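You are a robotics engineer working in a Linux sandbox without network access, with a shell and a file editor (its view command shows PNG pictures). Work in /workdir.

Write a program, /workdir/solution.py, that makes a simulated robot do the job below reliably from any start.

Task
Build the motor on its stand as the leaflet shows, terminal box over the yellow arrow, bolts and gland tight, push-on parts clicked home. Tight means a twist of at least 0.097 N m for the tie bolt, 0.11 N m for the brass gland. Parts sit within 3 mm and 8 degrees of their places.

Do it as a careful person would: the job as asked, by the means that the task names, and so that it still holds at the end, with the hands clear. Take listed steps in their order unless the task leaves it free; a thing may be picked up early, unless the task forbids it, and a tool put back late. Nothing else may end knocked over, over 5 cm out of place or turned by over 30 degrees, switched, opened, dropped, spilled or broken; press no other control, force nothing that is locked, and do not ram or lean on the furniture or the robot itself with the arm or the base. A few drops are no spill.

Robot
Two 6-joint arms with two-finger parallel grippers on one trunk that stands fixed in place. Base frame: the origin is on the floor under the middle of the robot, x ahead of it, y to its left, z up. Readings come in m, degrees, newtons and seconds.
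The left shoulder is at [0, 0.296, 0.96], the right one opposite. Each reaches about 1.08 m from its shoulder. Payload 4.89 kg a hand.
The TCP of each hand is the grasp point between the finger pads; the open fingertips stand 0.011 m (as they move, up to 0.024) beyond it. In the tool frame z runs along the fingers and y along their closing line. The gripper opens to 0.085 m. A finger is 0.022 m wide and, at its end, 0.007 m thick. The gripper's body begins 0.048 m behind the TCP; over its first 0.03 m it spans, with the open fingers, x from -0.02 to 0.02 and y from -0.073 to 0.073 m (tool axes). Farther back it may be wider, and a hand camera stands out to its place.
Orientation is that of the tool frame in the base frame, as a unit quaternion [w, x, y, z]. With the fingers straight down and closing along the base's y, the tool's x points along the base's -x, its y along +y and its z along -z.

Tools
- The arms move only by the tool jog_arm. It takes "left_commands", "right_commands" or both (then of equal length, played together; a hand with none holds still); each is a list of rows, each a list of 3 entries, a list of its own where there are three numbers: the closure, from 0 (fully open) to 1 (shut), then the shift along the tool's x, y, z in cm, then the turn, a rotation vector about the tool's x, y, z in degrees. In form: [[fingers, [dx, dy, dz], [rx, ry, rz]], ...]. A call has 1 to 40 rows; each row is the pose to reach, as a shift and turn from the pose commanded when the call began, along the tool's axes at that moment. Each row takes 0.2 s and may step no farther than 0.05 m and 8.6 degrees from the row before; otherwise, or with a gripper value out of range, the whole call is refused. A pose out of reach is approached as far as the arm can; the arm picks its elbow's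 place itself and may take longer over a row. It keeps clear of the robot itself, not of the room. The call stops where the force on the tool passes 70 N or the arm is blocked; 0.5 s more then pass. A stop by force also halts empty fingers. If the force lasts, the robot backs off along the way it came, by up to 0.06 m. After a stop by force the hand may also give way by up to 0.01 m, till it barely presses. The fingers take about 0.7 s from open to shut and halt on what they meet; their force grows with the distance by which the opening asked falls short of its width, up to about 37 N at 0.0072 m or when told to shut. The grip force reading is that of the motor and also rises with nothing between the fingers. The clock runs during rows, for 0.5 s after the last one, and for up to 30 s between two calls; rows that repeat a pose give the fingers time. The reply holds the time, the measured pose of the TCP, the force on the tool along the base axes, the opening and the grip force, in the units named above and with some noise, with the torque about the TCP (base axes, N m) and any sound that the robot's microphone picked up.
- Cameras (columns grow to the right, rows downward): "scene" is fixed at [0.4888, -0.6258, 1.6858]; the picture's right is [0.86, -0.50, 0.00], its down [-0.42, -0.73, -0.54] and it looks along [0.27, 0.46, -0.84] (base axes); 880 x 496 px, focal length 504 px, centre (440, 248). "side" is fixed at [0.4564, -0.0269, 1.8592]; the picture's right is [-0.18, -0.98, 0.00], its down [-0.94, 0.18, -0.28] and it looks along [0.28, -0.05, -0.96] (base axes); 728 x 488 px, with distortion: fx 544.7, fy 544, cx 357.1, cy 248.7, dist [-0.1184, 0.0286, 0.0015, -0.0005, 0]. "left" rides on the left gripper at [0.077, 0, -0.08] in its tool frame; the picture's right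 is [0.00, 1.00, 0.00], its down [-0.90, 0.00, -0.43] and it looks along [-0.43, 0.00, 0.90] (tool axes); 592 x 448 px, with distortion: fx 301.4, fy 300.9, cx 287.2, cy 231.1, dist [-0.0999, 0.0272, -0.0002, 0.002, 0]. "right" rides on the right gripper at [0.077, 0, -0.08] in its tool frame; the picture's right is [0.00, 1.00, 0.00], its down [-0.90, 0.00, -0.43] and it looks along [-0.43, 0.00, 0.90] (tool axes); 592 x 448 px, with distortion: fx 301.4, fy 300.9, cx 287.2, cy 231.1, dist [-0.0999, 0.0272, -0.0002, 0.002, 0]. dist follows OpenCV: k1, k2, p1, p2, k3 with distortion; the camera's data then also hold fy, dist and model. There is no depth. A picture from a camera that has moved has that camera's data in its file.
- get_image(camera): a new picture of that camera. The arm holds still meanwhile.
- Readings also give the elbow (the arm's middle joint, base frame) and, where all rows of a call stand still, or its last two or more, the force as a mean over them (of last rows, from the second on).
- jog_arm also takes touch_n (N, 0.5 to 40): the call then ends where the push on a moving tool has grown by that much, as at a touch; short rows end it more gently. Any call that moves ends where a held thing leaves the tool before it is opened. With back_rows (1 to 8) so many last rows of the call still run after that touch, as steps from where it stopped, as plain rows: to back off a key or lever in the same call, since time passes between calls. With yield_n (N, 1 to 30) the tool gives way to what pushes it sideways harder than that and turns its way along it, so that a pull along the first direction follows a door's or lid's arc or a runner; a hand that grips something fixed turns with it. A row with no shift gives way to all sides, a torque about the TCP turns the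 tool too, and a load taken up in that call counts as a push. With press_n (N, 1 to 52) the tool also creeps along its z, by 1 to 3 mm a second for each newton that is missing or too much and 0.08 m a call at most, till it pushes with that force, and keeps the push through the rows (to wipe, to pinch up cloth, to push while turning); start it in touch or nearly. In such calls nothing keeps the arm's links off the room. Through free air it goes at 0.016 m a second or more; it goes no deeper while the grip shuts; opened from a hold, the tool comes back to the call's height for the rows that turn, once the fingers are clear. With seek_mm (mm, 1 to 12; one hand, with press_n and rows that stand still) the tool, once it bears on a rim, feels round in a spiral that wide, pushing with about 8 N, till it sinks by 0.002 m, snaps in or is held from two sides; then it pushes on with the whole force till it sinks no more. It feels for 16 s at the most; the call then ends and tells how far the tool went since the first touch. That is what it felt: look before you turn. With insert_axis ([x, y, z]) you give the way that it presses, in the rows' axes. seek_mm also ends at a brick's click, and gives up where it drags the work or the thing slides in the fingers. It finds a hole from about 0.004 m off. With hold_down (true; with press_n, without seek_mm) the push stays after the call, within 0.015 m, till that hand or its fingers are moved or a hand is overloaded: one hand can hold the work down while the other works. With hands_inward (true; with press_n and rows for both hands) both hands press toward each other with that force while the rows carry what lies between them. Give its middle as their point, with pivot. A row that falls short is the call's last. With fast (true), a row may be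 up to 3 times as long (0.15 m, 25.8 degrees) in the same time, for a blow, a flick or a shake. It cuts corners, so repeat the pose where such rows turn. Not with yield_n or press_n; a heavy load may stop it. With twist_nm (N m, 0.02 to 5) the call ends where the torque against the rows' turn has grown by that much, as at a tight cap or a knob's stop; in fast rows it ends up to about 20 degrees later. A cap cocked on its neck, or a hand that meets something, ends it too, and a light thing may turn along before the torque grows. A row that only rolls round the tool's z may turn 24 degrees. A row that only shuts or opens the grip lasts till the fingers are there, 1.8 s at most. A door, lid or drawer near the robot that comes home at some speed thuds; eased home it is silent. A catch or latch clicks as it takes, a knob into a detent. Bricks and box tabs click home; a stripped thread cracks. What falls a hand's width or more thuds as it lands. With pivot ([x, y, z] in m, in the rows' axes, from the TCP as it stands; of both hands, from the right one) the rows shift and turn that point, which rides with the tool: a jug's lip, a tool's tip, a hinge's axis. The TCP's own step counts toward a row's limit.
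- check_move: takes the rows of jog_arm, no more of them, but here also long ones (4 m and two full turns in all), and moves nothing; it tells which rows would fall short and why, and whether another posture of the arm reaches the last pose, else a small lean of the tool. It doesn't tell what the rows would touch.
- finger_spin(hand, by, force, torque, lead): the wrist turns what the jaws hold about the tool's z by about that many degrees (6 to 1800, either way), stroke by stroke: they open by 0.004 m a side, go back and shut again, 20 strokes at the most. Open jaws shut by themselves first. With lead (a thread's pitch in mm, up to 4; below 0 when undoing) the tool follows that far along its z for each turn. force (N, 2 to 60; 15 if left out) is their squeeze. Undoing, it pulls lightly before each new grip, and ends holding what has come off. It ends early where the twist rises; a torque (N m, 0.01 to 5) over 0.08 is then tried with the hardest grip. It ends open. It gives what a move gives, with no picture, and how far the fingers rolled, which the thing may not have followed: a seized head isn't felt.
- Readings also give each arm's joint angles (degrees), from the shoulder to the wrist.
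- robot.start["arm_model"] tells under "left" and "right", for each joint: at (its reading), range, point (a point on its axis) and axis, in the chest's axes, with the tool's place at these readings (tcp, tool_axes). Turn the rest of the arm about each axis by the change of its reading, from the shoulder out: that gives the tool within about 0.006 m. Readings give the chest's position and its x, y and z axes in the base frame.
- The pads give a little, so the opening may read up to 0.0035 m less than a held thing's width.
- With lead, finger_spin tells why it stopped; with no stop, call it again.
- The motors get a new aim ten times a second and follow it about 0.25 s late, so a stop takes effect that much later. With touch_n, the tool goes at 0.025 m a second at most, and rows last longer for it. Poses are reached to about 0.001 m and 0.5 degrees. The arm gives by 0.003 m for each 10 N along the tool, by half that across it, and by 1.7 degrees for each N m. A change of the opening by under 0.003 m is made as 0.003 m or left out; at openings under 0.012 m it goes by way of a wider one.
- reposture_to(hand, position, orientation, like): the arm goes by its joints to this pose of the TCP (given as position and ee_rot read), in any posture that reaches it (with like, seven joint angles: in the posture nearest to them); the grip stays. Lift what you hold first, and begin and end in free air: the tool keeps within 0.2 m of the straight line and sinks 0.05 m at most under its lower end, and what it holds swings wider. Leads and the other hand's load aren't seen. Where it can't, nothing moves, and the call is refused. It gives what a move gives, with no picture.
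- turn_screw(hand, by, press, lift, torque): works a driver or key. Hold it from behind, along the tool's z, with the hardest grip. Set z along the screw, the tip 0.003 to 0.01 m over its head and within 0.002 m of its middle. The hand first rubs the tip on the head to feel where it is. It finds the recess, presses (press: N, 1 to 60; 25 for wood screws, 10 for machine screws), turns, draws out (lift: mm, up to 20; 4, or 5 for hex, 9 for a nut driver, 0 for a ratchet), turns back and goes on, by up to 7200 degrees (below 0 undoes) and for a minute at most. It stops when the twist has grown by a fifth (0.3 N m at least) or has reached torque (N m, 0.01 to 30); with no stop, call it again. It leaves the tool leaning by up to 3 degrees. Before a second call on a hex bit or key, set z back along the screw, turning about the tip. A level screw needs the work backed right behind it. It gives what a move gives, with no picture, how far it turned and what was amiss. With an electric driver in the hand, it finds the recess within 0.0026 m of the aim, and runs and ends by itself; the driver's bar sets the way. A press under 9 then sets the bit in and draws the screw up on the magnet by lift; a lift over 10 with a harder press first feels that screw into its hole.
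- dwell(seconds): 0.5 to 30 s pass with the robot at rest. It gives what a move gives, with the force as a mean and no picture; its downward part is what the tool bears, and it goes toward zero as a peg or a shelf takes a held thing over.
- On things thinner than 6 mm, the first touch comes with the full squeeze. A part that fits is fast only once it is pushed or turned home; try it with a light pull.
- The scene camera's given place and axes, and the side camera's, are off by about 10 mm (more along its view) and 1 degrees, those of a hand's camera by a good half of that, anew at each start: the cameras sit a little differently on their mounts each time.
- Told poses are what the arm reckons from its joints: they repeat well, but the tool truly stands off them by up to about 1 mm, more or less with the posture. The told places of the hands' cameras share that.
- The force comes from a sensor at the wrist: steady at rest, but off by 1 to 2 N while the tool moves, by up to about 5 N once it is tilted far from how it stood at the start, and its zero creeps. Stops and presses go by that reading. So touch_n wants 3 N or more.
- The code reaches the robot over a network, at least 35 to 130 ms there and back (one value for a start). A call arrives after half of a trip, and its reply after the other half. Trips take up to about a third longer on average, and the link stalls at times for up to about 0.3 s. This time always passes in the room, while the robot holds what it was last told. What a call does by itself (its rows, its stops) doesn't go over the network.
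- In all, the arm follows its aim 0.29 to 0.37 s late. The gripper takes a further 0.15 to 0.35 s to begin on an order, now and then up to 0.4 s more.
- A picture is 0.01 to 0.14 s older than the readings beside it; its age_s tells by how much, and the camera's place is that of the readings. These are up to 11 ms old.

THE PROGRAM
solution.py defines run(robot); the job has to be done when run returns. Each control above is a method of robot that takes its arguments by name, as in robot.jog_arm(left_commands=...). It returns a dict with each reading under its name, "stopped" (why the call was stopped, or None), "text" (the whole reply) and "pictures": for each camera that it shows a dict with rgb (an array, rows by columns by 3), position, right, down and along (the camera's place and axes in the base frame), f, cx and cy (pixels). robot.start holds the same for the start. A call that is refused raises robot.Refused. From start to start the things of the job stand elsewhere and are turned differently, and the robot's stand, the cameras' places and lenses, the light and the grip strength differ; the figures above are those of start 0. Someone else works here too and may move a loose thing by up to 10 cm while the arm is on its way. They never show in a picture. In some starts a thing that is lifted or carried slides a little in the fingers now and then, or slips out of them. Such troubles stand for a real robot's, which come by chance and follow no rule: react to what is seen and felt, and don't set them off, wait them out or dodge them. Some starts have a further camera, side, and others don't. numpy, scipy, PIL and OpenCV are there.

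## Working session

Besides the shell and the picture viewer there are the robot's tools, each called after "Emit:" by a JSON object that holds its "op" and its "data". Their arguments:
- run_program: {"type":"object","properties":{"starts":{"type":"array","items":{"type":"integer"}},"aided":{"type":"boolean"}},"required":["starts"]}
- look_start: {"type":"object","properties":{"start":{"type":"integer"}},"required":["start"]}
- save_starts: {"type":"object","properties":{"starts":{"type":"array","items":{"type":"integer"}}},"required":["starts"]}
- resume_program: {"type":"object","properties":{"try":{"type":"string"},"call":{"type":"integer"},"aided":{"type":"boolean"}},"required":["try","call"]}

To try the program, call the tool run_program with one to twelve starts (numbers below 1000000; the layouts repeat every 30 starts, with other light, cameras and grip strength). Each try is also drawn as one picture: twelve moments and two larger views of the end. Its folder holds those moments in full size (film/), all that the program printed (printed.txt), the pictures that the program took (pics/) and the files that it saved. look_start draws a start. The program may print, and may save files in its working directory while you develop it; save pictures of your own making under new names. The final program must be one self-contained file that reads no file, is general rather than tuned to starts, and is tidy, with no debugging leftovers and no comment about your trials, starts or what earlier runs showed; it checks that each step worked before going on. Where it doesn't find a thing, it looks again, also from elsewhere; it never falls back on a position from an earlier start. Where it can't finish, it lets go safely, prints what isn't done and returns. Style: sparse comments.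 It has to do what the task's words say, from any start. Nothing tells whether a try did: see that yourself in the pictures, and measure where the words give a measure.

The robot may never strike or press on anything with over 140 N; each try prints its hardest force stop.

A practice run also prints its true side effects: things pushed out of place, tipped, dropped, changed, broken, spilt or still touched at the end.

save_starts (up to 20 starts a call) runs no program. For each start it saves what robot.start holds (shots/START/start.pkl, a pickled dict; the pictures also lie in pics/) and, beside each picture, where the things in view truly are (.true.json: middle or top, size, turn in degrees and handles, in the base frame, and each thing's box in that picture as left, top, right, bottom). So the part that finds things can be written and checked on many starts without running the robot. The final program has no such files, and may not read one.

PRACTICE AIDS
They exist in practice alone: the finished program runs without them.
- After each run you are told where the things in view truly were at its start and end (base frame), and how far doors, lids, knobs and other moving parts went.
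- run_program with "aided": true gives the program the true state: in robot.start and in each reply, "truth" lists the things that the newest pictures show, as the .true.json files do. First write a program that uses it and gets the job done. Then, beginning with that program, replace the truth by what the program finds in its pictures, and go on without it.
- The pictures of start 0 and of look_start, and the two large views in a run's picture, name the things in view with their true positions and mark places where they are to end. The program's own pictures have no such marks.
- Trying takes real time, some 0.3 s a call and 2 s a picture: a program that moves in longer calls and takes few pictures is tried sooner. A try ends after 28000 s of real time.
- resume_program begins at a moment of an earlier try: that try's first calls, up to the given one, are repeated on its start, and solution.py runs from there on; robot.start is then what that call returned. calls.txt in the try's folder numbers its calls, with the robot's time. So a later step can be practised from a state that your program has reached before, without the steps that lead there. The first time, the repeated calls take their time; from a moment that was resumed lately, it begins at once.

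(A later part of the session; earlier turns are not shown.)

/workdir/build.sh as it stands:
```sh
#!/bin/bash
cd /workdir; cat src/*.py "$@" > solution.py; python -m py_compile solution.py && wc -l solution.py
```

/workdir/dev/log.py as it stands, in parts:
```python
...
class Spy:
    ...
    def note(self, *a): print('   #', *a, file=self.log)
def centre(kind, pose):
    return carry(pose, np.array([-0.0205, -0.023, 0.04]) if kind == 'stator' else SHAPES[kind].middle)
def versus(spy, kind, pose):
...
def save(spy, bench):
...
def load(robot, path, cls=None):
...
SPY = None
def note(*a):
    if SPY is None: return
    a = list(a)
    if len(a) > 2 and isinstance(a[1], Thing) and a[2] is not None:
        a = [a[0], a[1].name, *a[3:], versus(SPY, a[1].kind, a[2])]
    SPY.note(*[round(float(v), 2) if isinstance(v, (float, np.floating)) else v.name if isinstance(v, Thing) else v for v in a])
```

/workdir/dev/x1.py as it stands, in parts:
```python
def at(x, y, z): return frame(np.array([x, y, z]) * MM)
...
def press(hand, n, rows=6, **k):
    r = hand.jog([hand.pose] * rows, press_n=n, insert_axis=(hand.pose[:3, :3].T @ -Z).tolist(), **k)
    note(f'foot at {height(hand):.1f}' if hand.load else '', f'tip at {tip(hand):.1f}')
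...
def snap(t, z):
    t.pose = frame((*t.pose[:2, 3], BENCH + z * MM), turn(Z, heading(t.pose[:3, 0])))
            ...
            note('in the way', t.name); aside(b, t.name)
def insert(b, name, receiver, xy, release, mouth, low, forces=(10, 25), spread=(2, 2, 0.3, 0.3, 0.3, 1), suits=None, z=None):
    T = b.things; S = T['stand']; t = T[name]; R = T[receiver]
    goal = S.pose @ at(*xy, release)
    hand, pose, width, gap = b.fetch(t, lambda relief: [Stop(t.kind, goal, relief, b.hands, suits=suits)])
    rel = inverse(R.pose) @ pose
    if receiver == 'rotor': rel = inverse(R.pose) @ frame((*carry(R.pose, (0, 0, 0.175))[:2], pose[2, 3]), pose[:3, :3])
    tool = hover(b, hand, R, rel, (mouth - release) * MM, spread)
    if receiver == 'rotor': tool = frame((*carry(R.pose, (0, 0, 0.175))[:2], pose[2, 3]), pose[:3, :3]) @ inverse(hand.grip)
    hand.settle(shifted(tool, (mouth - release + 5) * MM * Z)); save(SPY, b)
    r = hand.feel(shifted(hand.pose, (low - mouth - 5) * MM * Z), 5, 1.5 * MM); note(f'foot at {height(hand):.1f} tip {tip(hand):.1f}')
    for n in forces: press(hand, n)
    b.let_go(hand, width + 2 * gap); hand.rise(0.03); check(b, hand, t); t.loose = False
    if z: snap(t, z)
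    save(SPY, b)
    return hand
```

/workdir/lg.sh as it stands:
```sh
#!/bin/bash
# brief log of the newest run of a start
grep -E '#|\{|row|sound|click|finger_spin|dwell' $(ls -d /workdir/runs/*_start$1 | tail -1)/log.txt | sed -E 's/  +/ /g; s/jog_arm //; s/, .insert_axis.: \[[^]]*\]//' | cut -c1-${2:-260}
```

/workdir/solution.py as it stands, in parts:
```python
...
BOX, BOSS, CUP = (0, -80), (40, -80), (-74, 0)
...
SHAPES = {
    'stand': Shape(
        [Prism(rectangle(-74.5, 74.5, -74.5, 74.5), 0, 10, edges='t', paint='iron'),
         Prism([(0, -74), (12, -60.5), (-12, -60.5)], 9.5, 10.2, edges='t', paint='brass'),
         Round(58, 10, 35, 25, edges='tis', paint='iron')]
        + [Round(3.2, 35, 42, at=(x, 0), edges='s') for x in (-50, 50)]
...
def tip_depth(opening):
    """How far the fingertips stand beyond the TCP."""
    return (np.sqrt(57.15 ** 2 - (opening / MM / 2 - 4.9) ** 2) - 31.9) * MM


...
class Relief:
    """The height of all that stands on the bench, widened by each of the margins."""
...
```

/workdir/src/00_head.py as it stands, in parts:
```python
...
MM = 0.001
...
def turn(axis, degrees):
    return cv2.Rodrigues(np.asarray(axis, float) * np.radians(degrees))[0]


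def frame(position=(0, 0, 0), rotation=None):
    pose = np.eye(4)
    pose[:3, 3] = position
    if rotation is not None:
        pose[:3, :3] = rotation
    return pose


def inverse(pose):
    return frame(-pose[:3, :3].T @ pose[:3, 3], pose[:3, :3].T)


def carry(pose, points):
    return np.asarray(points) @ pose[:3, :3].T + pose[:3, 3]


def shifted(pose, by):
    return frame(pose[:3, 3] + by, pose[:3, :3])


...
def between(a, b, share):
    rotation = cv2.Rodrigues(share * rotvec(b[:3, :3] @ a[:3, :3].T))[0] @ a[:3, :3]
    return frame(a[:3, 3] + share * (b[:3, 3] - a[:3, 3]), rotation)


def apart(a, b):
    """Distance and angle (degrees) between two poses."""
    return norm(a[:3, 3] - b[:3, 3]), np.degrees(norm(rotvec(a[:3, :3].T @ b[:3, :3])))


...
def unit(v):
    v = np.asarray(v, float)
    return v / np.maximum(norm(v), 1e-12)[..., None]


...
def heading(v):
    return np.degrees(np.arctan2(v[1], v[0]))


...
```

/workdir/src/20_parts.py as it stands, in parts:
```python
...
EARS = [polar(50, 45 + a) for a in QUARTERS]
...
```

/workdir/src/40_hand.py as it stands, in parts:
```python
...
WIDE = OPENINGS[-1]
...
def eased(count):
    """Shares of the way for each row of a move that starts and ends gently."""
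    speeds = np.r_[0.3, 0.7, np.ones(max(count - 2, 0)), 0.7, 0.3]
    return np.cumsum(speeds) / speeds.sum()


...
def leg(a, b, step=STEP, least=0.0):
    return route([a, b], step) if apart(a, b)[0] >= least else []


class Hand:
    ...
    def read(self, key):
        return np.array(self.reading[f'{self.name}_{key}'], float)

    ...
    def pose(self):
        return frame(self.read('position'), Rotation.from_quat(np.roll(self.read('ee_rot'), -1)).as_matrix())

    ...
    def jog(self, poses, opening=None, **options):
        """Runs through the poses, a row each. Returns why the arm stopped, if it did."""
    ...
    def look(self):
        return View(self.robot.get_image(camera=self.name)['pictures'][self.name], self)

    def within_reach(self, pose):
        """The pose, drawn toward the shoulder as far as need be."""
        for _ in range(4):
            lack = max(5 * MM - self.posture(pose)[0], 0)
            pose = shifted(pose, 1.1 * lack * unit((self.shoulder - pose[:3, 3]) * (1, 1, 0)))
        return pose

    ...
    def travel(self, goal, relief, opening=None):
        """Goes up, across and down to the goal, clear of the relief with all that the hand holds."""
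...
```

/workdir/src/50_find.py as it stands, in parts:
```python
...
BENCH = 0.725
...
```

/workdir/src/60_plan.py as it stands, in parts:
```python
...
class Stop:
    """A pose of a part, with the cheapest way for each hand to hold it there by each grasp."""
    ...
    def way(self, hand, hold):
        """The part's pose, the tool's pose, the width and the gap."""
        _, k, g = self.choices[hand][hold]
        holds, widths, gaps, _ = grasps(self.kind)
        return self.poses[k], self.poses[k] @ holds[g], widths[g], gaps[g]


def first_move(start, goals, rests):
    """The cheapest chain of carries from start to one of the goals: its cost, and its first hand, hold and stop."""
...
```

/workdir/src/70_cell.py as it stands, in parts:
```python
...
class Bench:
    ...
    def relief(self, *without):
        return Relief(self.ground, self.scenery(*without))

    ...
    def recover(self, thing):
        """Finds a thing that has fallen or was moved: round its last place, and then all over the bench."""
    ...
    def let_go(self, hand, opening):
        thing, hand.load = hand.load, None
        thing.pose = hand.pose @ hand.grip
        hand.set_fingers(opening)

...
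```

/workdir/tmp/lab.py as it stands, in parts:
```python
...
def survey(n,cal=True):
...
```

```bash
cd /workdir && ./lg.sh 17
```

```text
 # plan stator left 0.5 lean 0 34 8.0 direct
 # inspect stator 1.07 est-true [1.5 1.5 0.9] tilt 0.4/0 yaw -157.7/-158.0 true [921. 374. 765.] [ 0. 80.]
 # plan stator left 0.5 lean 0 34 8.0 direct
103 219s l 14 {'touch_n': 7} p [898.6 380.2 801.1] F [-0.3 -0.5 -0.2] o 50.7 g 0 
107 226s l 13 p [840. 298.1 858.3] F [-0.2 0.3 -0.2] o 0.0 g 30 row 7 (left hand): the held thing left the tool; the commanded pose is now the measured one 
```

```bash
cd /workdir && tail -6 runs/015_start17/log.txt | cut -c1-200; ls runs/015_start17/film; cat runs/015_start17/calls.txt | tail -5
```

```text
102 216s jog_arm l 9  p [898.4 379.4 830.9] F [-0.7  0.3  0.2] o 50.7 g 0  
103 219s jog_arm l 14 {'touch_n': 7} p [898.6 380.2 801.1] F [-0.3 -0.5 -0.2] o 50.7 g 0  
104 221s jog_arm l 1  p [898.6 380.4 801.2] F [-1.   0.  -0.2] o 33.5 g 37  
105 222s jog_arm l 2  p [898.6 380.4 801.2] F [-1.   0.1  0. ] o 33.5 g 37  
106 224s jog_arm l 6  p [898.4 381.2 829.9] F [  0.   -0.6 -12.3] o 33.5 g 37  
107 226s jog_arm l 13  p [840.  298.1 858.3] F [-0.2  0.3 -0.2] o 0.0 g 30 row 7 (left hand): the held thing left the tool; the commanded pose is now the measured one 
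00_197s.png
01_197s.png
02_208s.png
03_208s.png
04_208s.png
05_208s.png
06_219s.png
07_219s.png
08_219s.png
09_219s.png
10_226s.png
11_226s.png
103 219.4 s jog_arm
104 221.2 s jog_arm
105 222.3 s jog_arm
106 224.4 s jog_arm
107 226.4 s jog_arm
```

View /workdir/runs/015_start17/film.png

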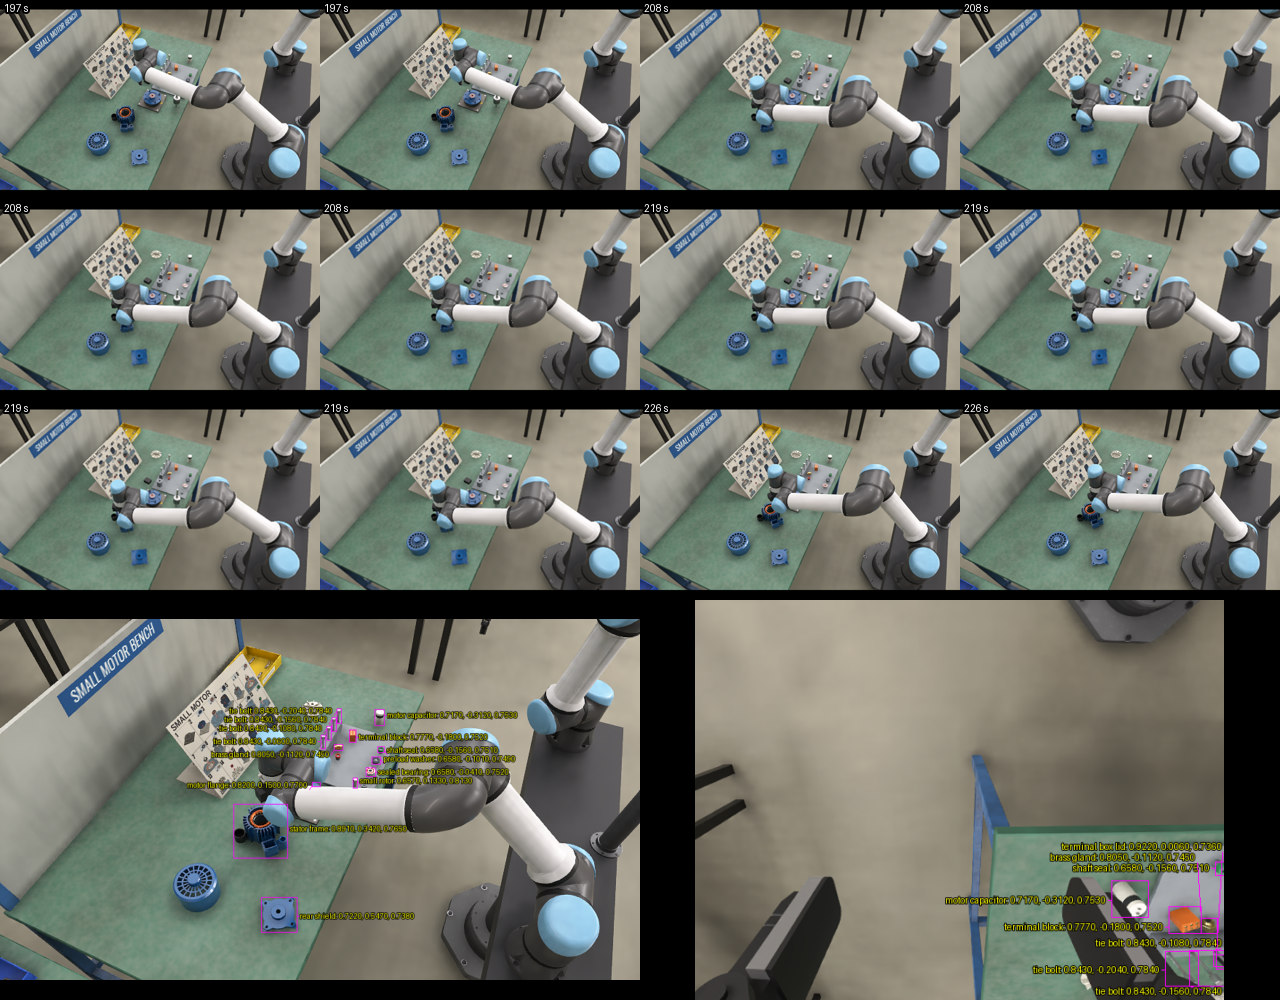

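```bash
cd /workdir && cat > dev/r.py <<'E'
def run(robot):
    spy, b = load(robot, '/workdir/runs/013_start17/state93.pkl'); T = b.things; hand = b.hands[0]; t = T['stator']
    hand.reading = robot.start; hand.closure = 1.0
    start = hand.pose
    for k in range(1, 7):
        goal = frame(start[:3, 3] + np.array([-0.01, -0.015, 0.002]) * k, turn(Z, 8 * k) @ start[:3, :3])
        r = hand.jog([between(hand.pose, goal, s) for s in eased(5)] + [goal]); hand.look()
        print(k, r, hand.opening, hand.read('force'), hand.pose[:3, 3] * 1000, [(x['foot_top_z'], x['tilt'], x['yaw']) for x in spy.truth if 'stator' in x['name']])
        if r: break
    for k in range(3):
        goal = shifted(hand.pose, np.array([0, 0.1 * (-1) ** k, 0]))
        r = hand.jog(leg(hand.pose, goal) + [goal]); hand.look()
        print(k, r, hand.opening, hand.read('force'), hand.pose[:3, 3] * 1000, [(x['foot_top_z'], x['tilt'], x['yaw']) for x in spy.truth if 'stator' in x['name']])
        if r: break
E
./build.sh dev/log.py dev/x1.py dev/r.py
```

```text
1484 solution.py
```

Emit:
{"op": "resume_program", "data": {"try": "015_start17", "call": 106, "aided": true}}

```text
start 17: the program ran to its end; ended at 245 s after 18 calls; force stops 0; side effects: fm frame is still touched; picture: runs/016_start17/film.png
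truly, at the start (base frame, m): motor flange middle [0.73, 0.379, 0.735], turned 180.0 degrees; stator frame middle [0.921, 0.374, 0.765], turned -158.0 degrees; rear shield middle [0.722, 0.547, 0.738], turned 30.0 degrees; small rotor middle [0.657, 0.133, 0.813], turned -43.0 degrees; sealed bearing middle [0.658, 0.019, 0.752], turned -90.0 degrees; sealed bearing middle [0.658, -0.041, 0.752], turned -90.0 degrees; preload washer middle [0.658, -0.101, 0.749], turned -90.0 degrees; shaft seal middle [0.658, -0.156, 0.751], turned -90.0 degrees; motor capacitor middle [0.717, -0.312, 0.753], turned 3.0 degrees; terminal block middle [0.777, -0.18, 0.752], turned -67.0 degrees; tie bolt middle [0.843, -0.06, 0.784], turned -90.0 degrees; tie bolt middle [0.843, -0.108, 0.784], turned -90.0 degrees; tie bolt middle [0.843, -0.156, 0.784], turned -90.0 degrees; tie bolt middle [0.843, -0.204, 0.784], turned -90.0 degrees; brass gland middle [0.805, -0.112, 0.745], turned -62.0 degrees; terminal box lid middle [0.922, 0.006, 0.736], turned 168.0 degrees
truly, at the end (base frame, m): motor flange middle [0.82, 0.15, 0.77], turned 180.0 degrees; stator frame middle [0.859, 0.404, 0.806], turned -110.0 degrees; rear shield middle [0.722, 0.547, 0.738], turned 30.0 degrees; small rotor middle [0.657, 0.133, 0.813], turned -43.0 degrees; sealed bearing middle [0.82, 0.15, 0.778], turned -75.0 degrees; sealed bearing middle [0.658, -0.041, 0.752], turned -90.0 degrees; preload washer middle [0.658, -0.101, 0.749], turned -90.0 degrees; shaft seal middle [0.658, -0.156, 0.751], turned -90.0 degrees; motor capacitor middle [0.717, -0.312, 0.753], turned 3.0 degrees; terminal block middle [0.777, -0.18, 0.752], turned -67.0 degrees; tie bolt middle [0.843, -0.06, 0.784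], turned -90.0 degrees; tie bolt middle [0.843, -0.108, 0.784], turned -90.0 degrees; tie bolt middle [0.843, -0.156, 0.784], turned -90.0 degrees; tie bolt middle [0.843, -0.204, 0.784], turned -90.0 degrees; brass gland middle [0.805, -0.112, 0.745], turned -62.0 degrees; terminal box lid middle [0.922, 0.006, 0.736], turned 168.0 degrees
1 None 0.0335 [ -0.1   0.3 -13. ] [888.6 365.8 832.4] [([0.756, 0.836], 0, -150.0)]
2 None 0.0335 [ -0.4   0.5 -12.8] [878.8 351.1 834. ] [([0.758, 0.838], 0, -142.0)]
3 None 0.0335 [ -0.6   0.2 -12.3] [868.  336.8 835.8] [([0.758, 0.84], 1, -134.0)]
4 None 0.0335 [ -0.2  -0.2 -12.6] [858.4 320.8 838.3] [([0.762, 0.842], 0, -126.0)]
5 None 0.0335 [ -0.4   0.1 -12.3] [848.7 306.1 839.5] [([0.763, 0.843], 0, -118.0)]
6 None 0.0335 [ -0.3   0.2 -12.6] [838.  291.3 842.7] [([0.765, 0.847], 0, -110.0)]
0 None 0.0335 [ -0.7  -0.3 -11.9] [838.3 391.5 842.7] [([0.766, 0.847], 0, -110.0)]
1 None 0.0335 [ -0.9   0.  -12.4] [838.3 291.4 842.4] [([0.765, 0.847], 0, -110.0)]
2 None 0.0335 [ -0.8  -0.6 -12.7] [838.5 391.5 842.6] [([0.765, 0.847], 0, -110.0)]
```

```bash
cd /workdir && cat > dev/r.py <<'E'
def run(robot):
    spy, b = load(robot, '/workdir/runs/013_start17/state93.pkl'); T = b.things; hand = b.hands[0]; t = T['stator']
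    hand.reading = robot.start; hand.closure = 1.0
    start = hand.pose
    far = frame(start[:3, 3] + np.array([-0.09, -0.09, 0.03]), turn(Z, 68) @ start[:3, :3])
    for k in range(8):
        goal = start if k % 2 else far
        r = hand.jog(leg(hand.pose, goal) + [goal]); hand.look()
        print(k, r, hand.opening, hand.read('force'), hand.pose[:3, 3] * 1000, [(x['foot_top_z'], x['tilt'], x['yaw']) for x in spy.truth if 'stator' in x['name']])
        if r: break
E
./build.sh dev/log.py dev/x1.py dev/r.py
```

```text
1480 solution.py
```

Emit:
{"op": "resume_program", "data": {"try": "015_start17", "call": 106, "aided": true}}

```text
start 17: the program ran to its end; ended at 252 s after 16 calls; force stops 0; side effects: fm frame is still touched; picture: runs/017_start17/film.png
truly, at the start (base frame, m): motor flange middle [0.73, 0.379, 0.735], turned 180.0 degrees; stator frame middle [0.921, 0.374, 0.765], turned -158.0 degrees; rear shield middle [0.722, 0.547, 0.738], turned 30.0 degrees; small rotor middle [0.657, 0.133, 0.813], turned -43.0 degrees; sealed bearing middle [0.658, 0.019, 0.752], turned -90.0 degrees; sealed bearing middle [0.658, -0.041, 0.752], turned -90.0 degrees; preload washer middle [0.658, -0.101, 0.749], turned -90.0 degrees; shaft seal middle [0.658, -0.156, 0.751], turned -90.0 degrees; motor capacitor middle [0.717, -0.312, 0.753], turned 3.0 degrees; terminal block middle [0.777, -0.18, 0.752], turned -67.0 degrees; tie bolt middle [0.843, -0.06, 0.784], turned -90.0 degrees; tie bolt middle [0.843, -0.108, 0.784], turned -90.0 degrees; tie bolt middle [0.843, -0.156, 0.784], turned -90.0 degrees; tie bolt middle [0.843, -0.204, 0.784], turned -90.0 degrees; brass gland middle [0.805, -0.112, 0.745], turned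 -62.0 degrees; terminal box lid middle [0.922, 0.006, 0.736], turned 168.0 degrees
truly, at the end (base frame, m): motor flange middle [0.82, 0.15, 0.77], turned 180.0 degrees; stator frame middle [0.922, 0.375, 0.795], turned -157.0 degrees; rear shield middle [0.722, 0.547, 0.738], turned 30.0 degrees; small rotor middle [0.657, 0.133, 0.813], turned -43.0 degrees; sealed bearing middle [0.82, 0.15, 0.778], turned -75.0 degrees; sealed bearing middle [0.658, -0.041, 0.752], turned -90.0 degrees; preload washer middle [0.658, -0.101, 0.749], turned -90.0 degrees; shaft seal middle [0.658, -0.156, 0.751], turned -90.0 degrees; motor capacitor middle [0.717, -0.312, 0.753], turned 3.0 degrees; terminal block middle [0.777, -0.18, 0.752], turned -67.0 degrees; tie bolt middle [0.843, -0.06, 0.784], turned -90.0 degrees; tie bolt middle [0.843, -0.108, 0.784], turned -90.0 degrees; tie bolt middle [0.843, -0.156, 0.784], turned -90.0 degrees; tie bolt middle [0.843, -0.204, 0.784], turned -90.0 degrees; brass gland middle [0.805, -0.112, 0.745], turned -62.0 degrees; terminal box lid middle [0.922, 0.006, 0.736], turned 168.0 degrees
0 None 0.0335 [  0.1   0.2 -12.8] [808.6 290.8 859.4] [([0.783, 0.863], 0, -90.0)]
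1 None 0.0335 [ -0.5  -0.7 -12.5] [898.3 380.9 830.9] [([0.754, 0.836], 0, -157.0)]
2 None 0.0335 [  0.   -0.7 -12.1] [808.2 291.7 859.9] [([0.782, 0.864], 1, -90.0)]
3 None 0.0335 [ -0.3  -0.4 -12.3] [898.6 381.9 830.8] [([0.753, 0.835], 1, -157.0)]
4 None 0.0335 [ -0.2   0.3 -12.6] [808.2 291.6 860. ] [([0.783, 0.864], 1, -90.0)]
5 None 0.0335 [ -0.7  -0.2 -12.7] [898.4 380.7 830.3] [([0.753, 0.835], 1, -157.0)]
6 None 0.0335 [ -0.2   0.5 -12.7] [808.4 292.2 860.2] [([0.782, 0.865], 1, -90.0)]
7 None 0.0335 [ -0.5  -0.2 -12.5] [898.6 381.2 830.6] [([0.753, 0.836], 1, -157.0)]
```

```bash
cd /workdir && cat > dev/r.py <<'E'
def run(robot):
    spy, b = load(robot, '/workdir/runs/013_start17/state93.pkl'); T = b.things; hand = b.hands[0]; t = T['stator']
    hand.reading = robot.start; hand.closure = 1.0; S = T['stand']
    rel = b.relief(t); a = Stop('stator', t.pose, rel, b.hands); e = Stop('stator', S.pose @ at(0, 0, 43), rel, b.hands)
    _, h, hold, _ = first_move(a, [e], [])
    p, tool, w, g = a.way(h, hold); hand.load, hand.grip, hand.width = t, inverse(tool) @ p, w
    tool = e.way(h, hold)[1]; top = shifted(tool, 0.034 * Z); goal = hand.within_reach(shifted(top, -0.07 * unit(np.cross(tool[:3, 1], -Z)) + 0.01 * Z))
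    start = hand.pose; orig = hand.jog
    def jog(poses, *a, **k):
        if poses: print([(np.round((q[:3, 3] - p[:3, 3]) / MM).astype(int).tolist(), round(apart(p, q)[1])) for p, q in zip([hand.pose] + poses, poses)])
        return orig(poses, *a, **k)
    hand.jog([hand.pose] * 3); hand.jog = jog
    for k in range(2):
        b.travel(hand, goal); hand.jog = orig; b.travel(hand, start); print('ok')
E
./build.sh dev/log.py dev/x1.py dev/r.py
```

```text
1484 solution.py
```

Emit:
{"op": "resume_program", "data": {"try": "015_start17", "call": 106, "aided": true}}

```text
start 17: the program ran to its end; ended at 240 s after 5 calls; force stops 0; side effects: fm frame is still touched; picture: runs/018_start17/film.png
truly, at the start (base frame, m): motor flange middle [0.73, 0.379, 0.735], turned 180.0 degrees; stator frame middle [0.921, 0.374, 0.765], turned -158.0 degrees; rear shield middle [0.722, 0.547, 0.738], turned 30.0 degrees; small rotor middle [0.657, 0.133, 0.813], turned -43.0 degrees; sealed bearing middle [0.658, 0.019, 0.752], turned -90.0 degrees; sealed bearing middle [0.658, -0.041, 0.752], turned -90.0 degrees; preload washer middle [0.658, -0.101, 0.749], turned -90.0 degrees; shaft seal middle [0.658, -0.156, 0.751], turned -90.0 degrees; motor capacitor middle [0.717, -0.312, 0.753], turned 3.0 degrees; terminal block middle [0.777, -0.18, 0.752], turned -67.0 degrees; tie bolt middle [0.843, -0.06, 0.784], turned -90.0 degrees; tie bolt middle [0.843, -0.108, 0.784], turned -90.0 degrees; tie bolt middle [0.843, -0.156, 0.784], turned -90.0 degrees; tie bolt middle [0.843, -0.204, 0.784], turned -90.0 degrees; brass gland middle [0.805, -0.112, 0.745], turned -62.0 degrees; terminal box lid middle [0.922, 0.006, 0.736], turned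 168.0 degrees
truly, at the end (base frame, m): motor flange middle [0.82, 0.15, 0.77], turned 180.0 degrees; stator frame middle [0.921, 0.376, 0.794], turned -157.0 degrees; rear shield middle [0.722, 0.547, 0.738], turned 30.0 degrees; small rotor middle [0.657, 0.133, 0.813], turned -43.0 degrees; sealed bearing middle [0.82, 0.15, 0.778], turned -75.0 degrees; sealed bearing middle [0.658, -0.041, 0.752], turned -90.0 degrees; preload washer middle [0.658, -0.101, 0.749], turned -90.0 degrees; shaft seal middle [0.658, -0.156, 0.751], turned -90.0 degrees; motor capacitor middle [0.717, -0.312, 0.753], turned 3.0 degrees; terminal block middle [0.777, -0.18, 0.752], turned -67.0 degrees; tie bolt middle [0.843, -0.06, 0.784], turned -90.0 degrees; tie bolt middle [0.843, -0.108, 0.784], turned -90.0 degrees; tie bolt middle [0.843, -0.156, 0.784], turned -90.0 degrees; tie bolt middle [0.843, -0.204, 0.784], turned -90.0 degrees; brass gland middle [0.805, -0.112, 0.745], turned -62.0 degrees; terminal box lid middle [0.922, 0.006, 0.736], turned 168.0 degrees
[([-3, -5, 2], 2), ([-8, -11, 4], 5), ([-12, -16, 6], 7), ([-12, -16, 6], 7), ([-12, -16, 6], 7), ([-12, -16, 6], 7), ([-12, -16, 6], 7), ([-12, -16, 6], 7), ([-12, -16, 6], 7), ([-12, -16, 6], 7), ([-8, -11, 4], 5), ([-3, -5, 2], 2), ([0, 0, 0], 0)]
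ok
ok
```

```bash
cd /workdir && python - <<'E'
s=open('dev/x1.py').read()
s=s.replace("def insert(b, name,","""def insert(b, name, *a, **k):
    for _ in range(3):
        try: return insert1(b, name, *a, **k)
        except Dropped as e:
            note('DROPPED', name); hand = [h for h in b.hands if h.load][0]; b.let_go(hand, WIDE); b.recover(b.things[name])
def insert1(b, name,""")
open('dev/x1.py','w').write(s)
E
cat > dev/r.py <<'E'
def run(robot):
    spy, b = load(robot, '/workdir/runs/013_start17/state93.pkl'); T = b.things
    insert(b, 'stator', 'flange', (0, 0), 43, 52, 40, z=43)
    insert(b, 'rotor', 'stator', (0, 0), 11, 76, 0)
    z = (T['rotor'].pose[2, 3] - BENCH) / MM
    insert(b, 'second bearing', 'rotor', (0, 0), z + 110, z + 175, z + 100, spread=(3, 3, 0.3, 1, 1, 0))
E
./build.sh dev/log.py dev/x1.py dev/r.py
```

```text
1481 solution.py
```

Emit:
{"op": "resume_program", "data": {"try": "013_start17", "call": 93, "aided": true}}

```text
start 17: the program ran to its end; ended at 448 s after 128 calls; force stops 0; side effects: none; picture: runs/019_start17/film.png
truly, at the start (base frame, m): motor flange middle [0.73, 0.379, 0.735], turned 180.0 degrees; stator frame middle [0.921, 0.374, 0.765], turned -158.0 degrees; rear shield middle [0.722, 0.547, 0.738], turned 30.0 degrees; small rotor middle [0.657, 0.133, 0.813], turned -43.0 degrees; sealed bearing middle [0.658, 0.019, 0.752], turned -90.0 degrees; sealed bearing middle [0.658, -0.041, 0.752], turned -90.0 degrees; preload washer middle [0.658, -0.101, 0.749], turned -90.0 degrees; shaft seal middle [0.658, -0.156, 0.751], turned -90.0 degrees; motor capacitor middle [0.717, -0.312, 0.753], turned 3.0 degrees; terminal block middle [0.777, -0.18, 0.752], turned -67.0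 degrees; tie bolt middle [0.843, -0.06, 0.784], turned -90.0 degrees; tie bolt middle [0.843, -0.108, 0.784], turned -90.0 degrees; tie bolt middle [0.843, -0.156, 0.784], turned -90.0 degrees; tie bolt middle [0.843, -0.204, 0.784], turned -90.0 degrees; brass gland middle [0.805, -0.112, 0.745], turned -62.0 degrees; terminal box lid middle [0.922, 0.006, 0.736], turned 168.0 degrees
truly, at the end (base frame, m): motor flange middle [0.82, 0.15, 0.77], turned 180.0 degrees; stator frame middle [0.797, 0.169, 0.808], turned -90.0 degrees; rear shield middle [0.722, 0.547, 0.738], turned 30.0 degrees; small rotor middle [0.82, 0.15, 0.825], turned -46.0 degrees; sealed bearing middle [0.82, 0.15, 0.778], turned -75.0 degrees; sealed bearing middle [0.82, 0.15, 0.853], turned -75.0 degrees; preload washer middle [0.658, -0.101, 0.749], turned -90.0 degrees; shaft seal middle [0.658, -0.156, 0.751], turned -90.0 degrees; motor capacitor middle [0.717, -0.312, 0.753], turned 3.0 degrees; terminal block middle [0.777, -0.18, 0.752], turned -67.0 degrees; tie bolt middle [0.843, -0.06, 0.784], turned -90.0 degrees; tie bolt middle [0.843, -0.108, 0.784], turned -90.0 degrees; tie bolt middle [0.843, -0.156, 0.784], turned -90.0 degrees; tie bolt middle [0.843, -0.204, 0.784], turned -90.0 degrees; brass gland middle [0.805, -0.112, 0.745], turned -62.0 degrees; terminal box lid middle [0.922, 0.006, 0.736], turned 168.0 degrees
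```

```bash
cd /workdir && ./lg.sh 17
```

```text
 # plan stator left 0.5 lean 0 34 8.0 direct
 # inspect stator 1.07 est-true [1.5 1.5 0.9] tilt 0.4/0 yaw -157.7/-158.0 true [921. 374. 765.] [ 0. 80.]
 # plan stator left 0.5 lean 0 34 8.0 direct
103 219s l 14 {'touch_n': 7} p [898.6 380.2 801.1] F [-0.3 -0.5 -0.2] o 50.7 g 0 
106 224s l 6 p [898.9 380.6 830.9] F [-0.2 -0.3 0.2] o 0.0 g 29 row 6 (left hand): the held thing left the tool; the commanded pose is now the measured one 
 # DROPPED stator
 # recover stator 1.06 est-true [1.4 0.8 0. ] tilt 0.0/0 yaw -152.2/-152.0 true [922. 372. 765.] [ 0. 80.]
 # plan stator left 0.5 lean 0 34 8.0 direct
 # inspect stator 1.06 est-true [1. 0.9 0.7] tilt 0.4/0 yaw -152.4/-152.0 true [922. 372. 765.] [ 0. 80.]
 # plan stator left 0.5 lean 0 34 8.0 direct
129 273s l 14 {'touch_n': 7} p [898.4 375.3 801. ] F [-0.3 0.2 0.7] o 49.9 g 0 
 # grip stator 0.63 0.63 [ 0.4 -0.6 0.1] est-true [-0.7 0.8 0.8] tilt 1.0/1 yaw -89.5/-90.0 true [799. 168. 840.] [ 74. 157.]
 # receiver flange 0.83 1104.74 [ 0.1 0.3 -0.1] est-true [ 0.4 -0.6 -0.6] tilt 0.0/0 yaw 89.7/180.0 true [820. 150. 770.] [35. 55.]
 # saved 141
142 296s l 15 {'touch_n': 5} p [782.7 150. 848.3] F [ 0.1 -0.1 -12.4] o 33.5 g 37 row 10 (left hand): touch 
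 # foot at 48.1 tip 99.3
143 298s l 6 {'press_n': 10} p [782.7 149.9 843.9] F [ 0.1 0.3 -0.9] o 33.5 g 37 
 # foot at 43.7 tip at 94.9
144 300s l 6 {'press_n': 25} p [782.7 149.9 843.9] F [-3.7 0.7 11.6] o 33.5 g 37 
 # foot at 43.8 tip at 94.9
 # placed stator 0.78 2350.87 [-1.6 -0.9 43.8] est-true [-1.5 1.6 0.7] tilt 0.9/0 yaw -89.7/-90.0 true [798. 169. 808.] [ 43. 123.]
 # saved 152
 # plan rotor left 0.1 lean 0 10 8.0 direct
 # inspect rotor 0.86 est-true [ 0.7 -1.2 -1.6] tilt 0.2/0 yaw -15.0/-43.0 true [657. 133. 813.] [ 0. 175.]
 # plan rotor left 0.1 lean 0 10 8.0 direct
162 334s l 13 {'touch_n': 7} p [658.2 131.7 887. ] F [-0.6 0. 0.2] o 25.5 g 0 
 # grip rotor 0.64 0.7 [ 0.5 -1. 0.3] est-true [-0.1 -0.9 -1. ] tilt 0.6/1 yaw -14.4/-44.0 true [820. 150. 914.] [101. 277.]
 # receiver stator 0.82 1879.62 [ 0.5 -1.1 0.1] est-true [-1.4 1.1 0.1] tilt 0.3/0 yaw -90.2/-90.0 true [798. 169. 808.] [ 43. 123.]
 # saved 176
177 366s l 40 {'touch_n': 5} p [821.5 146.3 922.3] F [-0.6 0.4 -5.3] o 11.7 g 37 row 35 (left hand): touch 
 # foot at 34.4 tip 172.1
178 367s l 6 {'press_n': 10} p [821.6 146.4 908.3] F [-0.5 0.1 -6.1] o 11.7 g 36 
 # foot at 20.4 tip at 158.1
179 369s l 6 {'press_n': 25} p [821.6 146.6 900.1] F [-2.3 2.7 17.3] o 11.7 g 37 
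 # foot at 12.2 tip at 149.9
 # placed rotor 0.69 500.18 [ 0.5 1.2 12.6] est-true [ 1.2 -0.9 -0.5] tilt 0.2/0 yaw -14.9/-46.0 true [820. 150. 825.] [ 13. 188.]
 # saved 187
 # plan second bearing left 1.1 lean 0 32 8.0 direct
 # inspect second bearing 1.23 est-true [-0.2 -0.3 -0.5] tilt 0.4/0 yaw -90.0/-90.0 true [658. -41. 752.] [22. 32.]
 # plan second bearing left 1.2 lean 0 32 8.0 direct
197 403s l 14 {'touch_n': 7} p [657.9 -41.1 774.2] F [-0.5 0. 0.7] o 48.1 g 0 
 # grip second bearing 0.87 0.89 [ 0.4 -0.2 -0.1] est-true [ 0.3 -0.6 -0.4] tilt 1.2/1 yaw -14.8/-75.0 true [821. 150. 942.] [212. 222.]
 # receiver rotor 0.63 528.37 [-0.5 0.5 -0. ] est-true [ 0.7 -0.4 -0.5] tilt 1.0/0 yaw -14.9/-46.0 true [820. 150. 825.] [ 13. 188.]
 # saved 209
210 431s l 40 {'touch_n': 5} p [819.3 149.7 887.4] F [ 1.3 -1.4 1.3] o 32.0 g 36 
211 434s l 17 {'touch_n': 5} p [819.6 150.3 874.9] F [ 1.2 -2.8 0.8] o 32.0 g 37 row 13 (left hand): touch 
 # foot at 122.1 tip 125.7
212 436s l 6 {'press_n': 10} p [819.5 150.3 874.9] F [ 0.4 -1.9 8.8] o 32.0 g 37 
 # foot at 122.1 tip at 125.7
213 438s l 6 {'press_n': 25} p [819.6 150. 867.4] F [-0.3 -1.3 17.7] o 32.0 g 37 
 # foot at 114.6 tip at 118.2
 # placed second bearing 0.91 453.43 [ -1.5 0.2 123.4] est-true [-0. -0. -0.2] tilt 0.6/0 yaw -14.9/-75.0 true [820. 150. 853.] [123. 133.]
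 # saved 221
```

```bash
cd /workdir && python - <<'E'
s=open('dev/log.py').read()
s=s.replace("[-0.0205, -0.023, 0.04]","[-0.019, -0.022, 0.04]")
open('dev/log.py','w').write(s)
s=open('dev/x1.py').read()
s=s.replace("    rel = inverse(R.pose) @ pose\n","    rel = inverse(frame((*S.pose[:2, 3], R.pose[2, 3]), turn(Z, -90 + 90 * round((heading(R.pose[:3, 0]) + 90) / 90)))) @ frame(pose[:3, 3], turn(Z, -90 - heading(S.pose[:3, 0])) @ pose[:3, :3])\n")
s=s.replace("    if receiver == 'rotor': tool = frame(","    if receiver != 'rotor': tool = frame(carry(R.pose, rel[:3, 3]), turn(Z, heading(R.pose[:3, 0])) @ rel[:3, :3]) @ inverse(hand.grip)\n    if receiver == 'rotor': tool = frame(")
s=s.replace("    b.let_go(hand, width + 2 * gap); hand.rise","    if after: after(hand)\n    b.let_go(hand, width + 2 * gap); hand.rise").replace("suits=None, z=None)","suits=None, z=None, after=None)")
s=s.replace("; save(SPY, b)\n    r = hand.feel","\n    r = hand.feel")
open('dev/x1.py','w').write(s)
E
cat > dev/r.py <<'E'
def run(robot):
    spy, b = load(robot, '/workdir/runs/019_start17/state221.pkl'); T = b.things
    snap(T['second bearing'], 122.6); snap(T['rotor'], 12.6)
    insert(b, 'washer', 'rotor', (0, 0), 134.5, 188, 128, spread=(3, 3, 0.3, 1, 1, 0), forces=(6,), z=132.6)
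    insert(b, 'shield', 'stator', (0, 0), 123, 188, 118, forces=(8, 14), z=123)
    def spin(hand):
        press(hand, 8, seek_mm=3)
    hand = insert(b, 'first bolt', 'shield', EARS[3], 60, 135, 30, forces=(6,))
E
./build.sh dev/log.py dev/x1.py dev/r.py
```

```text
1485 solution.py
```

Emit:
{"op": "resume_program", "data": {"try": "019_start17", "call": 221, "aided": true}}

```text
start 17: the program ran to its end; ended at 649 s after 105 calls; force stops 0; side effects: none; picture: runs/020_start17/film.png
truly, at the start (base frame, m): motor flange middle [0.73, 0.379, 0.735], turned 180.0 degrees; stator frame middle [0.921, 0.374, 0.765], turned -158.0 degrees; rear shield middle [0.722, 0.547, 0.738], turned 30.0 degrees; small rotor middle [0.657, 0.133, 0.813], turned -43.0 degrees; sealed bearing middle [0.658, 0.019, 0.752], turned -90.0 degrees; sealed bearing middle [0.658, -0.041, 0.752], turned -90.0 degrees; preload washer middle [0.658, -0.101, 0.749], turned -90.0 degrees; shaft seal middle [0.658, -0.156, 0.751], turned -90.0 degrees; motor capacitor middle [0.717, -0.312, 0.753], turned 3.0 degrees; terminal block middle [0.777, -0.18, 0.752], turned -67.0 degrees; tie bolt middle [0.843, -0.06, 0.784], turned -90.0 degrees; tie bolt middle [0.843, -0.108, 0.784], turned -90.0 degrees; tie bolt middle [0.843, -0.156, 0.784], turned -90.0 degrees; tie bolt middle [0.843, -0.204, 0.784], turned -90.0 degrees; brass gland middle [0.805, -0.112, 0.745], turned -62.0 degrees; terminal box lid middle [0.922, 0.006, 0.736], turned 168.0 degrees
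truly, at the end (base frame, m): motor flange middle [0.82, 0.15, 0.77], turned 180.0 degrees; stator frame middle [0.798, 0.169, 0.815], turned -94.0 degrees; rear shield middle [0.816, 0.146, 0.863], turned -4.0 degrees; small rotor middle [0.818, 0.148, 0.826], turned -46.0 degrees; sealed bearing middle [0.82, 0.15, 0.778], turned -75.0 degrees; sealed bearing middle [0.658, -0.041, 0.752], turned -90.0 degrees; preload washer middle [0.816, 0.147, 0.85], turned -75.0 degrees; shaft seal middle [0.658, -0.156, 0.751], turned -90.0 degrees; motor capacitor middle [0.717, -0.312, 0.753], turned 3.0 degrees; terminal block middle [0.777, -0.18, 0.752], turned -67.0 degrees; tie bolt middle [0.778, 0.113, 0.827], turned -34.0 degrees; tie bolt middle [0.843, -0.108, 0.784], turned -90.0 degrees; tie bolt middle [0.843, -0.156, 0.784], turned -90.0 degrees; tie bolt middle [0.843, -0.204, 0.784], turned -90.0 degrees; brass gland middle [0.805, -0.112, 0.745], turned -62.0 degrees; terminal box lid middle [0.922, 0.006, 0.736], turned 168.0 degrees
```

```bash
cd /workdir && ./lg.sh 17
```

```text
 # plan washer left 4.9 lean 0 30 8.0 direct
 # inspect washer 1.22 est-true [-0. -0.4 -0.2] tilt 1.3/0 yaw -30.0/-90.0 true [ 658. -101. 749.] [22. 26.]
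 # plan washer left 4.9 lean 1 30 8.0 direct
231 464s l 14 {'touch_n': 7} p [ 657.7 -100.4 771.4] F [-0.5 0. 0.6] o 47.6 g 0 
 # grip washer 0.75 0.86 [ 1.6 -0.5 -1.8] est-true [ 2. -0.9 -2.5] tilt 1.6/2 yaw -14.4/-74.0 true [821. 149. 940.] [212. 218.]
 # receiver rotor 0.66 461.38 [-2. 0.4 -0. ] est-true [ 0.9 -0. -0.9] tilt 1.1/1 yaw -14.9/-46.0 true [819. 149. 826.] [ 12. 189.]
244 492s l 40 {'touch_n': 5} p [817.3 148.2 885.7] F [-0.2 0.2 0.2] o 29.6 g 37 
245 494s l 7 {'touch_n': 5} p [817.3 148.1 878.8] F [0. 0.1 0.1] o 29.6 g 37 
 # foot at 127.2 tip 129.4
246 496s l 6 {'press_n': 6} p [817.8 148.1 872.8] F [0.7 0.3 5.8] o 29.6 g 37 
 # foot at 121.2 tip at 123.4
 # placed washer 0.95 126.9 [ 0.8 -1.8 123.1] est-true [ 0.1 -0.4 -0.4] tilt 0.4/3 yaw -14.5/-74.0 true [818. 148. 850.] [122. 128.]
 # saved 254
 # plan shield left 1.2 lean 0 42 8.0 direct
 # inspect shield 1.13 est-true [ 0.1 -0.5 0. ] tilt 0.1/0 yaw 30.1/30.0 true [722. 547. 738.] [ 0. 26.]
 # plan shield left 1.2 lean 0 42 8.0 direct
264 528s l 14 {'touch_n': 7} p [721.9 546.4 763. ] F [-0.4 0.1 0.1] o 57.7 g 0 
 # grip shield 0.64 0.67 [-0.1 0.1 -0.4] est-true [ 0.1 -0.1 -0.1] tilt 0.7/0 yaw -0.4/-1.0 true [819. 148. 950.] [211. 238.]
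 # receiver stator 0.56 1551.06 [-0.3 1. -0. ] est-true [-0.7 -0.4 -7. ] tilt 0.4/4 yaw -93.3/-94.0 true [798. 170. 815.] [ 43. 136.]
277 558s l 40 {'touch_n': 5} p [818.1 147. 896.6] F [-0.9 -0.7 -1.2] o 42.1 g 36 
278 560s l 13 {'touch_n': 5} p [817.5 147.7 894.1] F [-0.9 -0.2 0.6] o 42.1 g 36 row 5 (left hand): touch 
 # foot at 130.8 tip 146.2
279 562s l 6 {'press_n': 8} p [817.7 147.3 893.9] F [-4.5 -1.3 6.2] o 42.1 g 36 
 # foot at 130.6 tip at 146.0
280 563s l 6 {'press_n': 14} p [817.4 146.4 890.9] F [-4.2 -2.2 9.5] o 42.1 g 37 
 # foot at 127.6 tip at 143.0
 # placed shield 0.71 927.22 [ 0.9 -2.5 128.6] est-true [ 0. -0.4 -0.3] tilt 5.8/6 yaw -4.4/-4.0 true [816. 148. 866.] [123. 159.]
 # saved 287
 # plan first bolt right 1.2 lean 8 13 8.0 direct
 # inspect first bolt 0.72 est-true [ 2.3 -0.3 -0.9] tilt 2.7/0 yaw 31.4/-90.0 true [843. -60. 784.] [ 10. 109.]
 # plan first bolt left 1.1 lean 10 13 8.0 direct
 # inspect first bolt 1.0 est-true [ 2. -1.7 -1.8] tilt 1.8/0 yaw 30.3/-90.0 true [843. -60. 784.] [ 10. 109.]
 # plan first bolt left 1.1 lean 10 13 8.0 direct
303 612s l 14 {'touch_n': 7} p [840.8 -60. 843.3] F [ 0.5 -0.1 0.5] o 28.1 g 0 
 # grip first bolt 0.71 0.77 [-0.3 -0.3 -0.1] est-true [ 1.6 -0.1 -0.4] tilt 1.2/1 yaw 85.7/-35.0 true [777. 113. 934.] [159. 258.]
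 # receiver shield 0.56 743.32 [-0.8 0.5 0.1] est-true [ 0.5 0. -5.1] tilt 0.0/6 yaw -3.6/-4.0 true [816. 148. 866.] [123. 159.]
318 638s l 40 {'touch_n': 5} p [777.6 111.3 969.6] F [ 0.5 -0.3 -0.6] o 12.7 g 37 row 8 (left hand): touch 
 # foot at 133.7 tip 219.6
319 640s l 6 {'press_n': 6} p [777.6 111.8 957.6] F [1.3 0.4 0.1] o 12.7 g 37 
 # foot at 121.7 tip at 207.6
 # placed first bolt 0.29 185.77 [ 35.6 -40.2 123. ] est-true [ 1.1 -1.6 69.4] tilt 1.7/0 yaw 86.6/-34.0 true [778. 113. 827.] [ 53. 152.]
 # saved 326
```

```bash
cd /workdir && ls -l --time-style=full-iso runs/019_start17/{solution.py,log.txt} runs/013_start17/{solution.py,log.txt} | cut -c24-; cat > tmp/p2.py <<'E'
exec(open('tmp/lab.py').read())
hands,views,truth=survey(25); H=list(hands.values())
S=frame((0.82,0.1,BENCH),turn(Z,-90)); ground=np.full((900,1700),BENCH,np.float32)
def at(x,y,z,yaw=0): return S@frame(np.array([x,y,z])*MM,turn(Z,yaw))
A=[('stand',at(0,0,0)),('flange',at(0,0,35)),('stator',at(0,0,43)),('rotor',at(0,0,12.6)),('shield',at(0,0,123))]+[('bolt',at(*e,50)) for e in EARS]
def t(kind,xy,zs,extra):
    rel=Relief(ground,[(SHAPES[k],p) for k,p in A+extra])
    for z in zs:
        s=Stop(kind,at(*xy,z),rel,H); c=s.costs[0]; o=np.argsort(c)[:2]; line=f'{kind} {z} n={np.isfinite(c).sum()}'
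        for i in o:
            if np.isfinite(c[i]):
                p,tool,w,g=s.way(0,i); G=inverse(at(*xy,z))@tool
                line+=f' | {c[i]:.1f} w{w/MM:.0f} g{g/MM:.0f} tip{((G[:3,3]+G[:3,2]*tip_depth(w))/MM).round()} a{G[:3,2].round(1)}'
        print(line)
G=[('gland',at(*BOSS,83))]
t('block',BOX,(60,67,72),[]); t('block',BOX,(67,72,78),G); t('gland',BOSS,(83,87,92),[]); t('lid',BOX,(86,89,91,93),G); t('capacitor',CUP,(47,),[]); t('bolt',EARS[3],(50,54),[])
E
OMP_NUM_THREADS=1 python tmp/p2.py
```

```text
t 13163 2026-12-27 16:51:01.902922140 +0000 runs/013_start17/log.txt
t 77009 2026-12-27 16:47:11.528156772 +0000 runs/013_start17/solution.py
t 11352 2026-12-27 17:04:13.791906050 +0000 runs/019_start17/log.txt
t 77406 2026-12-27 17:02:00.646158926 +0000 runs/019_start17/solution.py
block 60 n=0
block 67 n=1 | 2.5 w32 g8 tip[ 0.  0. 26.] a[ 0.  0. -1.]
block 72 n=8 | 1.3 w32 g8 tip[ 0.  0. 26.] a[ 0.  0. -1.] | 1.6 w32 g8 tip[-0. -0. 26.] a[-0.  -0.1 -1. ]
block 67 n=0
block 72 n=0
block 78 n=3 | 6.8 w32 g4 tip[ 0.  0. 26.] a[ 0.  0. -1.] | 10.6 w32 g2 tip[-0. -0. 26.] a[-0.  -0.1 -1. ]
gland 83 n=30 | 1.1 w20 g8 tip[ 0.  0. 15.] a[ 0.  0. -1.] | 1.3 w20 g8 tip[ 0.  0. 11.] a[ 0.  0. -1.]
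gland 87 n=50 | 0.1 w20 g8 tip[ 0.  0. 11.] a[ 0.  0. -1.] | 0.4 w20 g8 tip[-0.  0. 11.] a[-0.1  0.1 -1. ]
gland 92 n=60 | 0.1 w20 g8 tip[ 0.  0. 11.] a[ 0.  0. -1.] | 0.4 w20 g8 tip[-0.  0. 11.] a[-0.1  0.1 -1. ]
lid 86 n=0
lid 89 n=3 | 14.0 w44 g4 tip[ 0. -8. 17.] a[ 0.   0.6 -0.8] | 16.5 w44 g4 tip[ 0. -8. 18.] a[ 0.   0.7 -0.7]
lid 91 n=6 | 9.5 w44 g4 tip[ 0. -8. 17.] a[ 0.   0.3 -1. ] | 10.5 w44 g4 tip[ 0. -8. 17.] a[ 0.   0.4 -0.9]
lid 93 n=15 | 7.5 w44 g4 tip[ 0.  0. 17.] a[ 0.  0. -1.] | 7.9 w44 g8 tip[ 0. -8. 17.] a[ 0.   0.5 -0.9]
capacitor 47 n=30 | 0.9 w30 g8 tip[ 1. -0. 38.] a[ 0.1 -0.  -1. ] | 1.0 w30 g8 tip[ 1. -0. 38.] a[ 0.1 -0.  -1. ]
bolt 50 n=0
bolt 54 n=0
```

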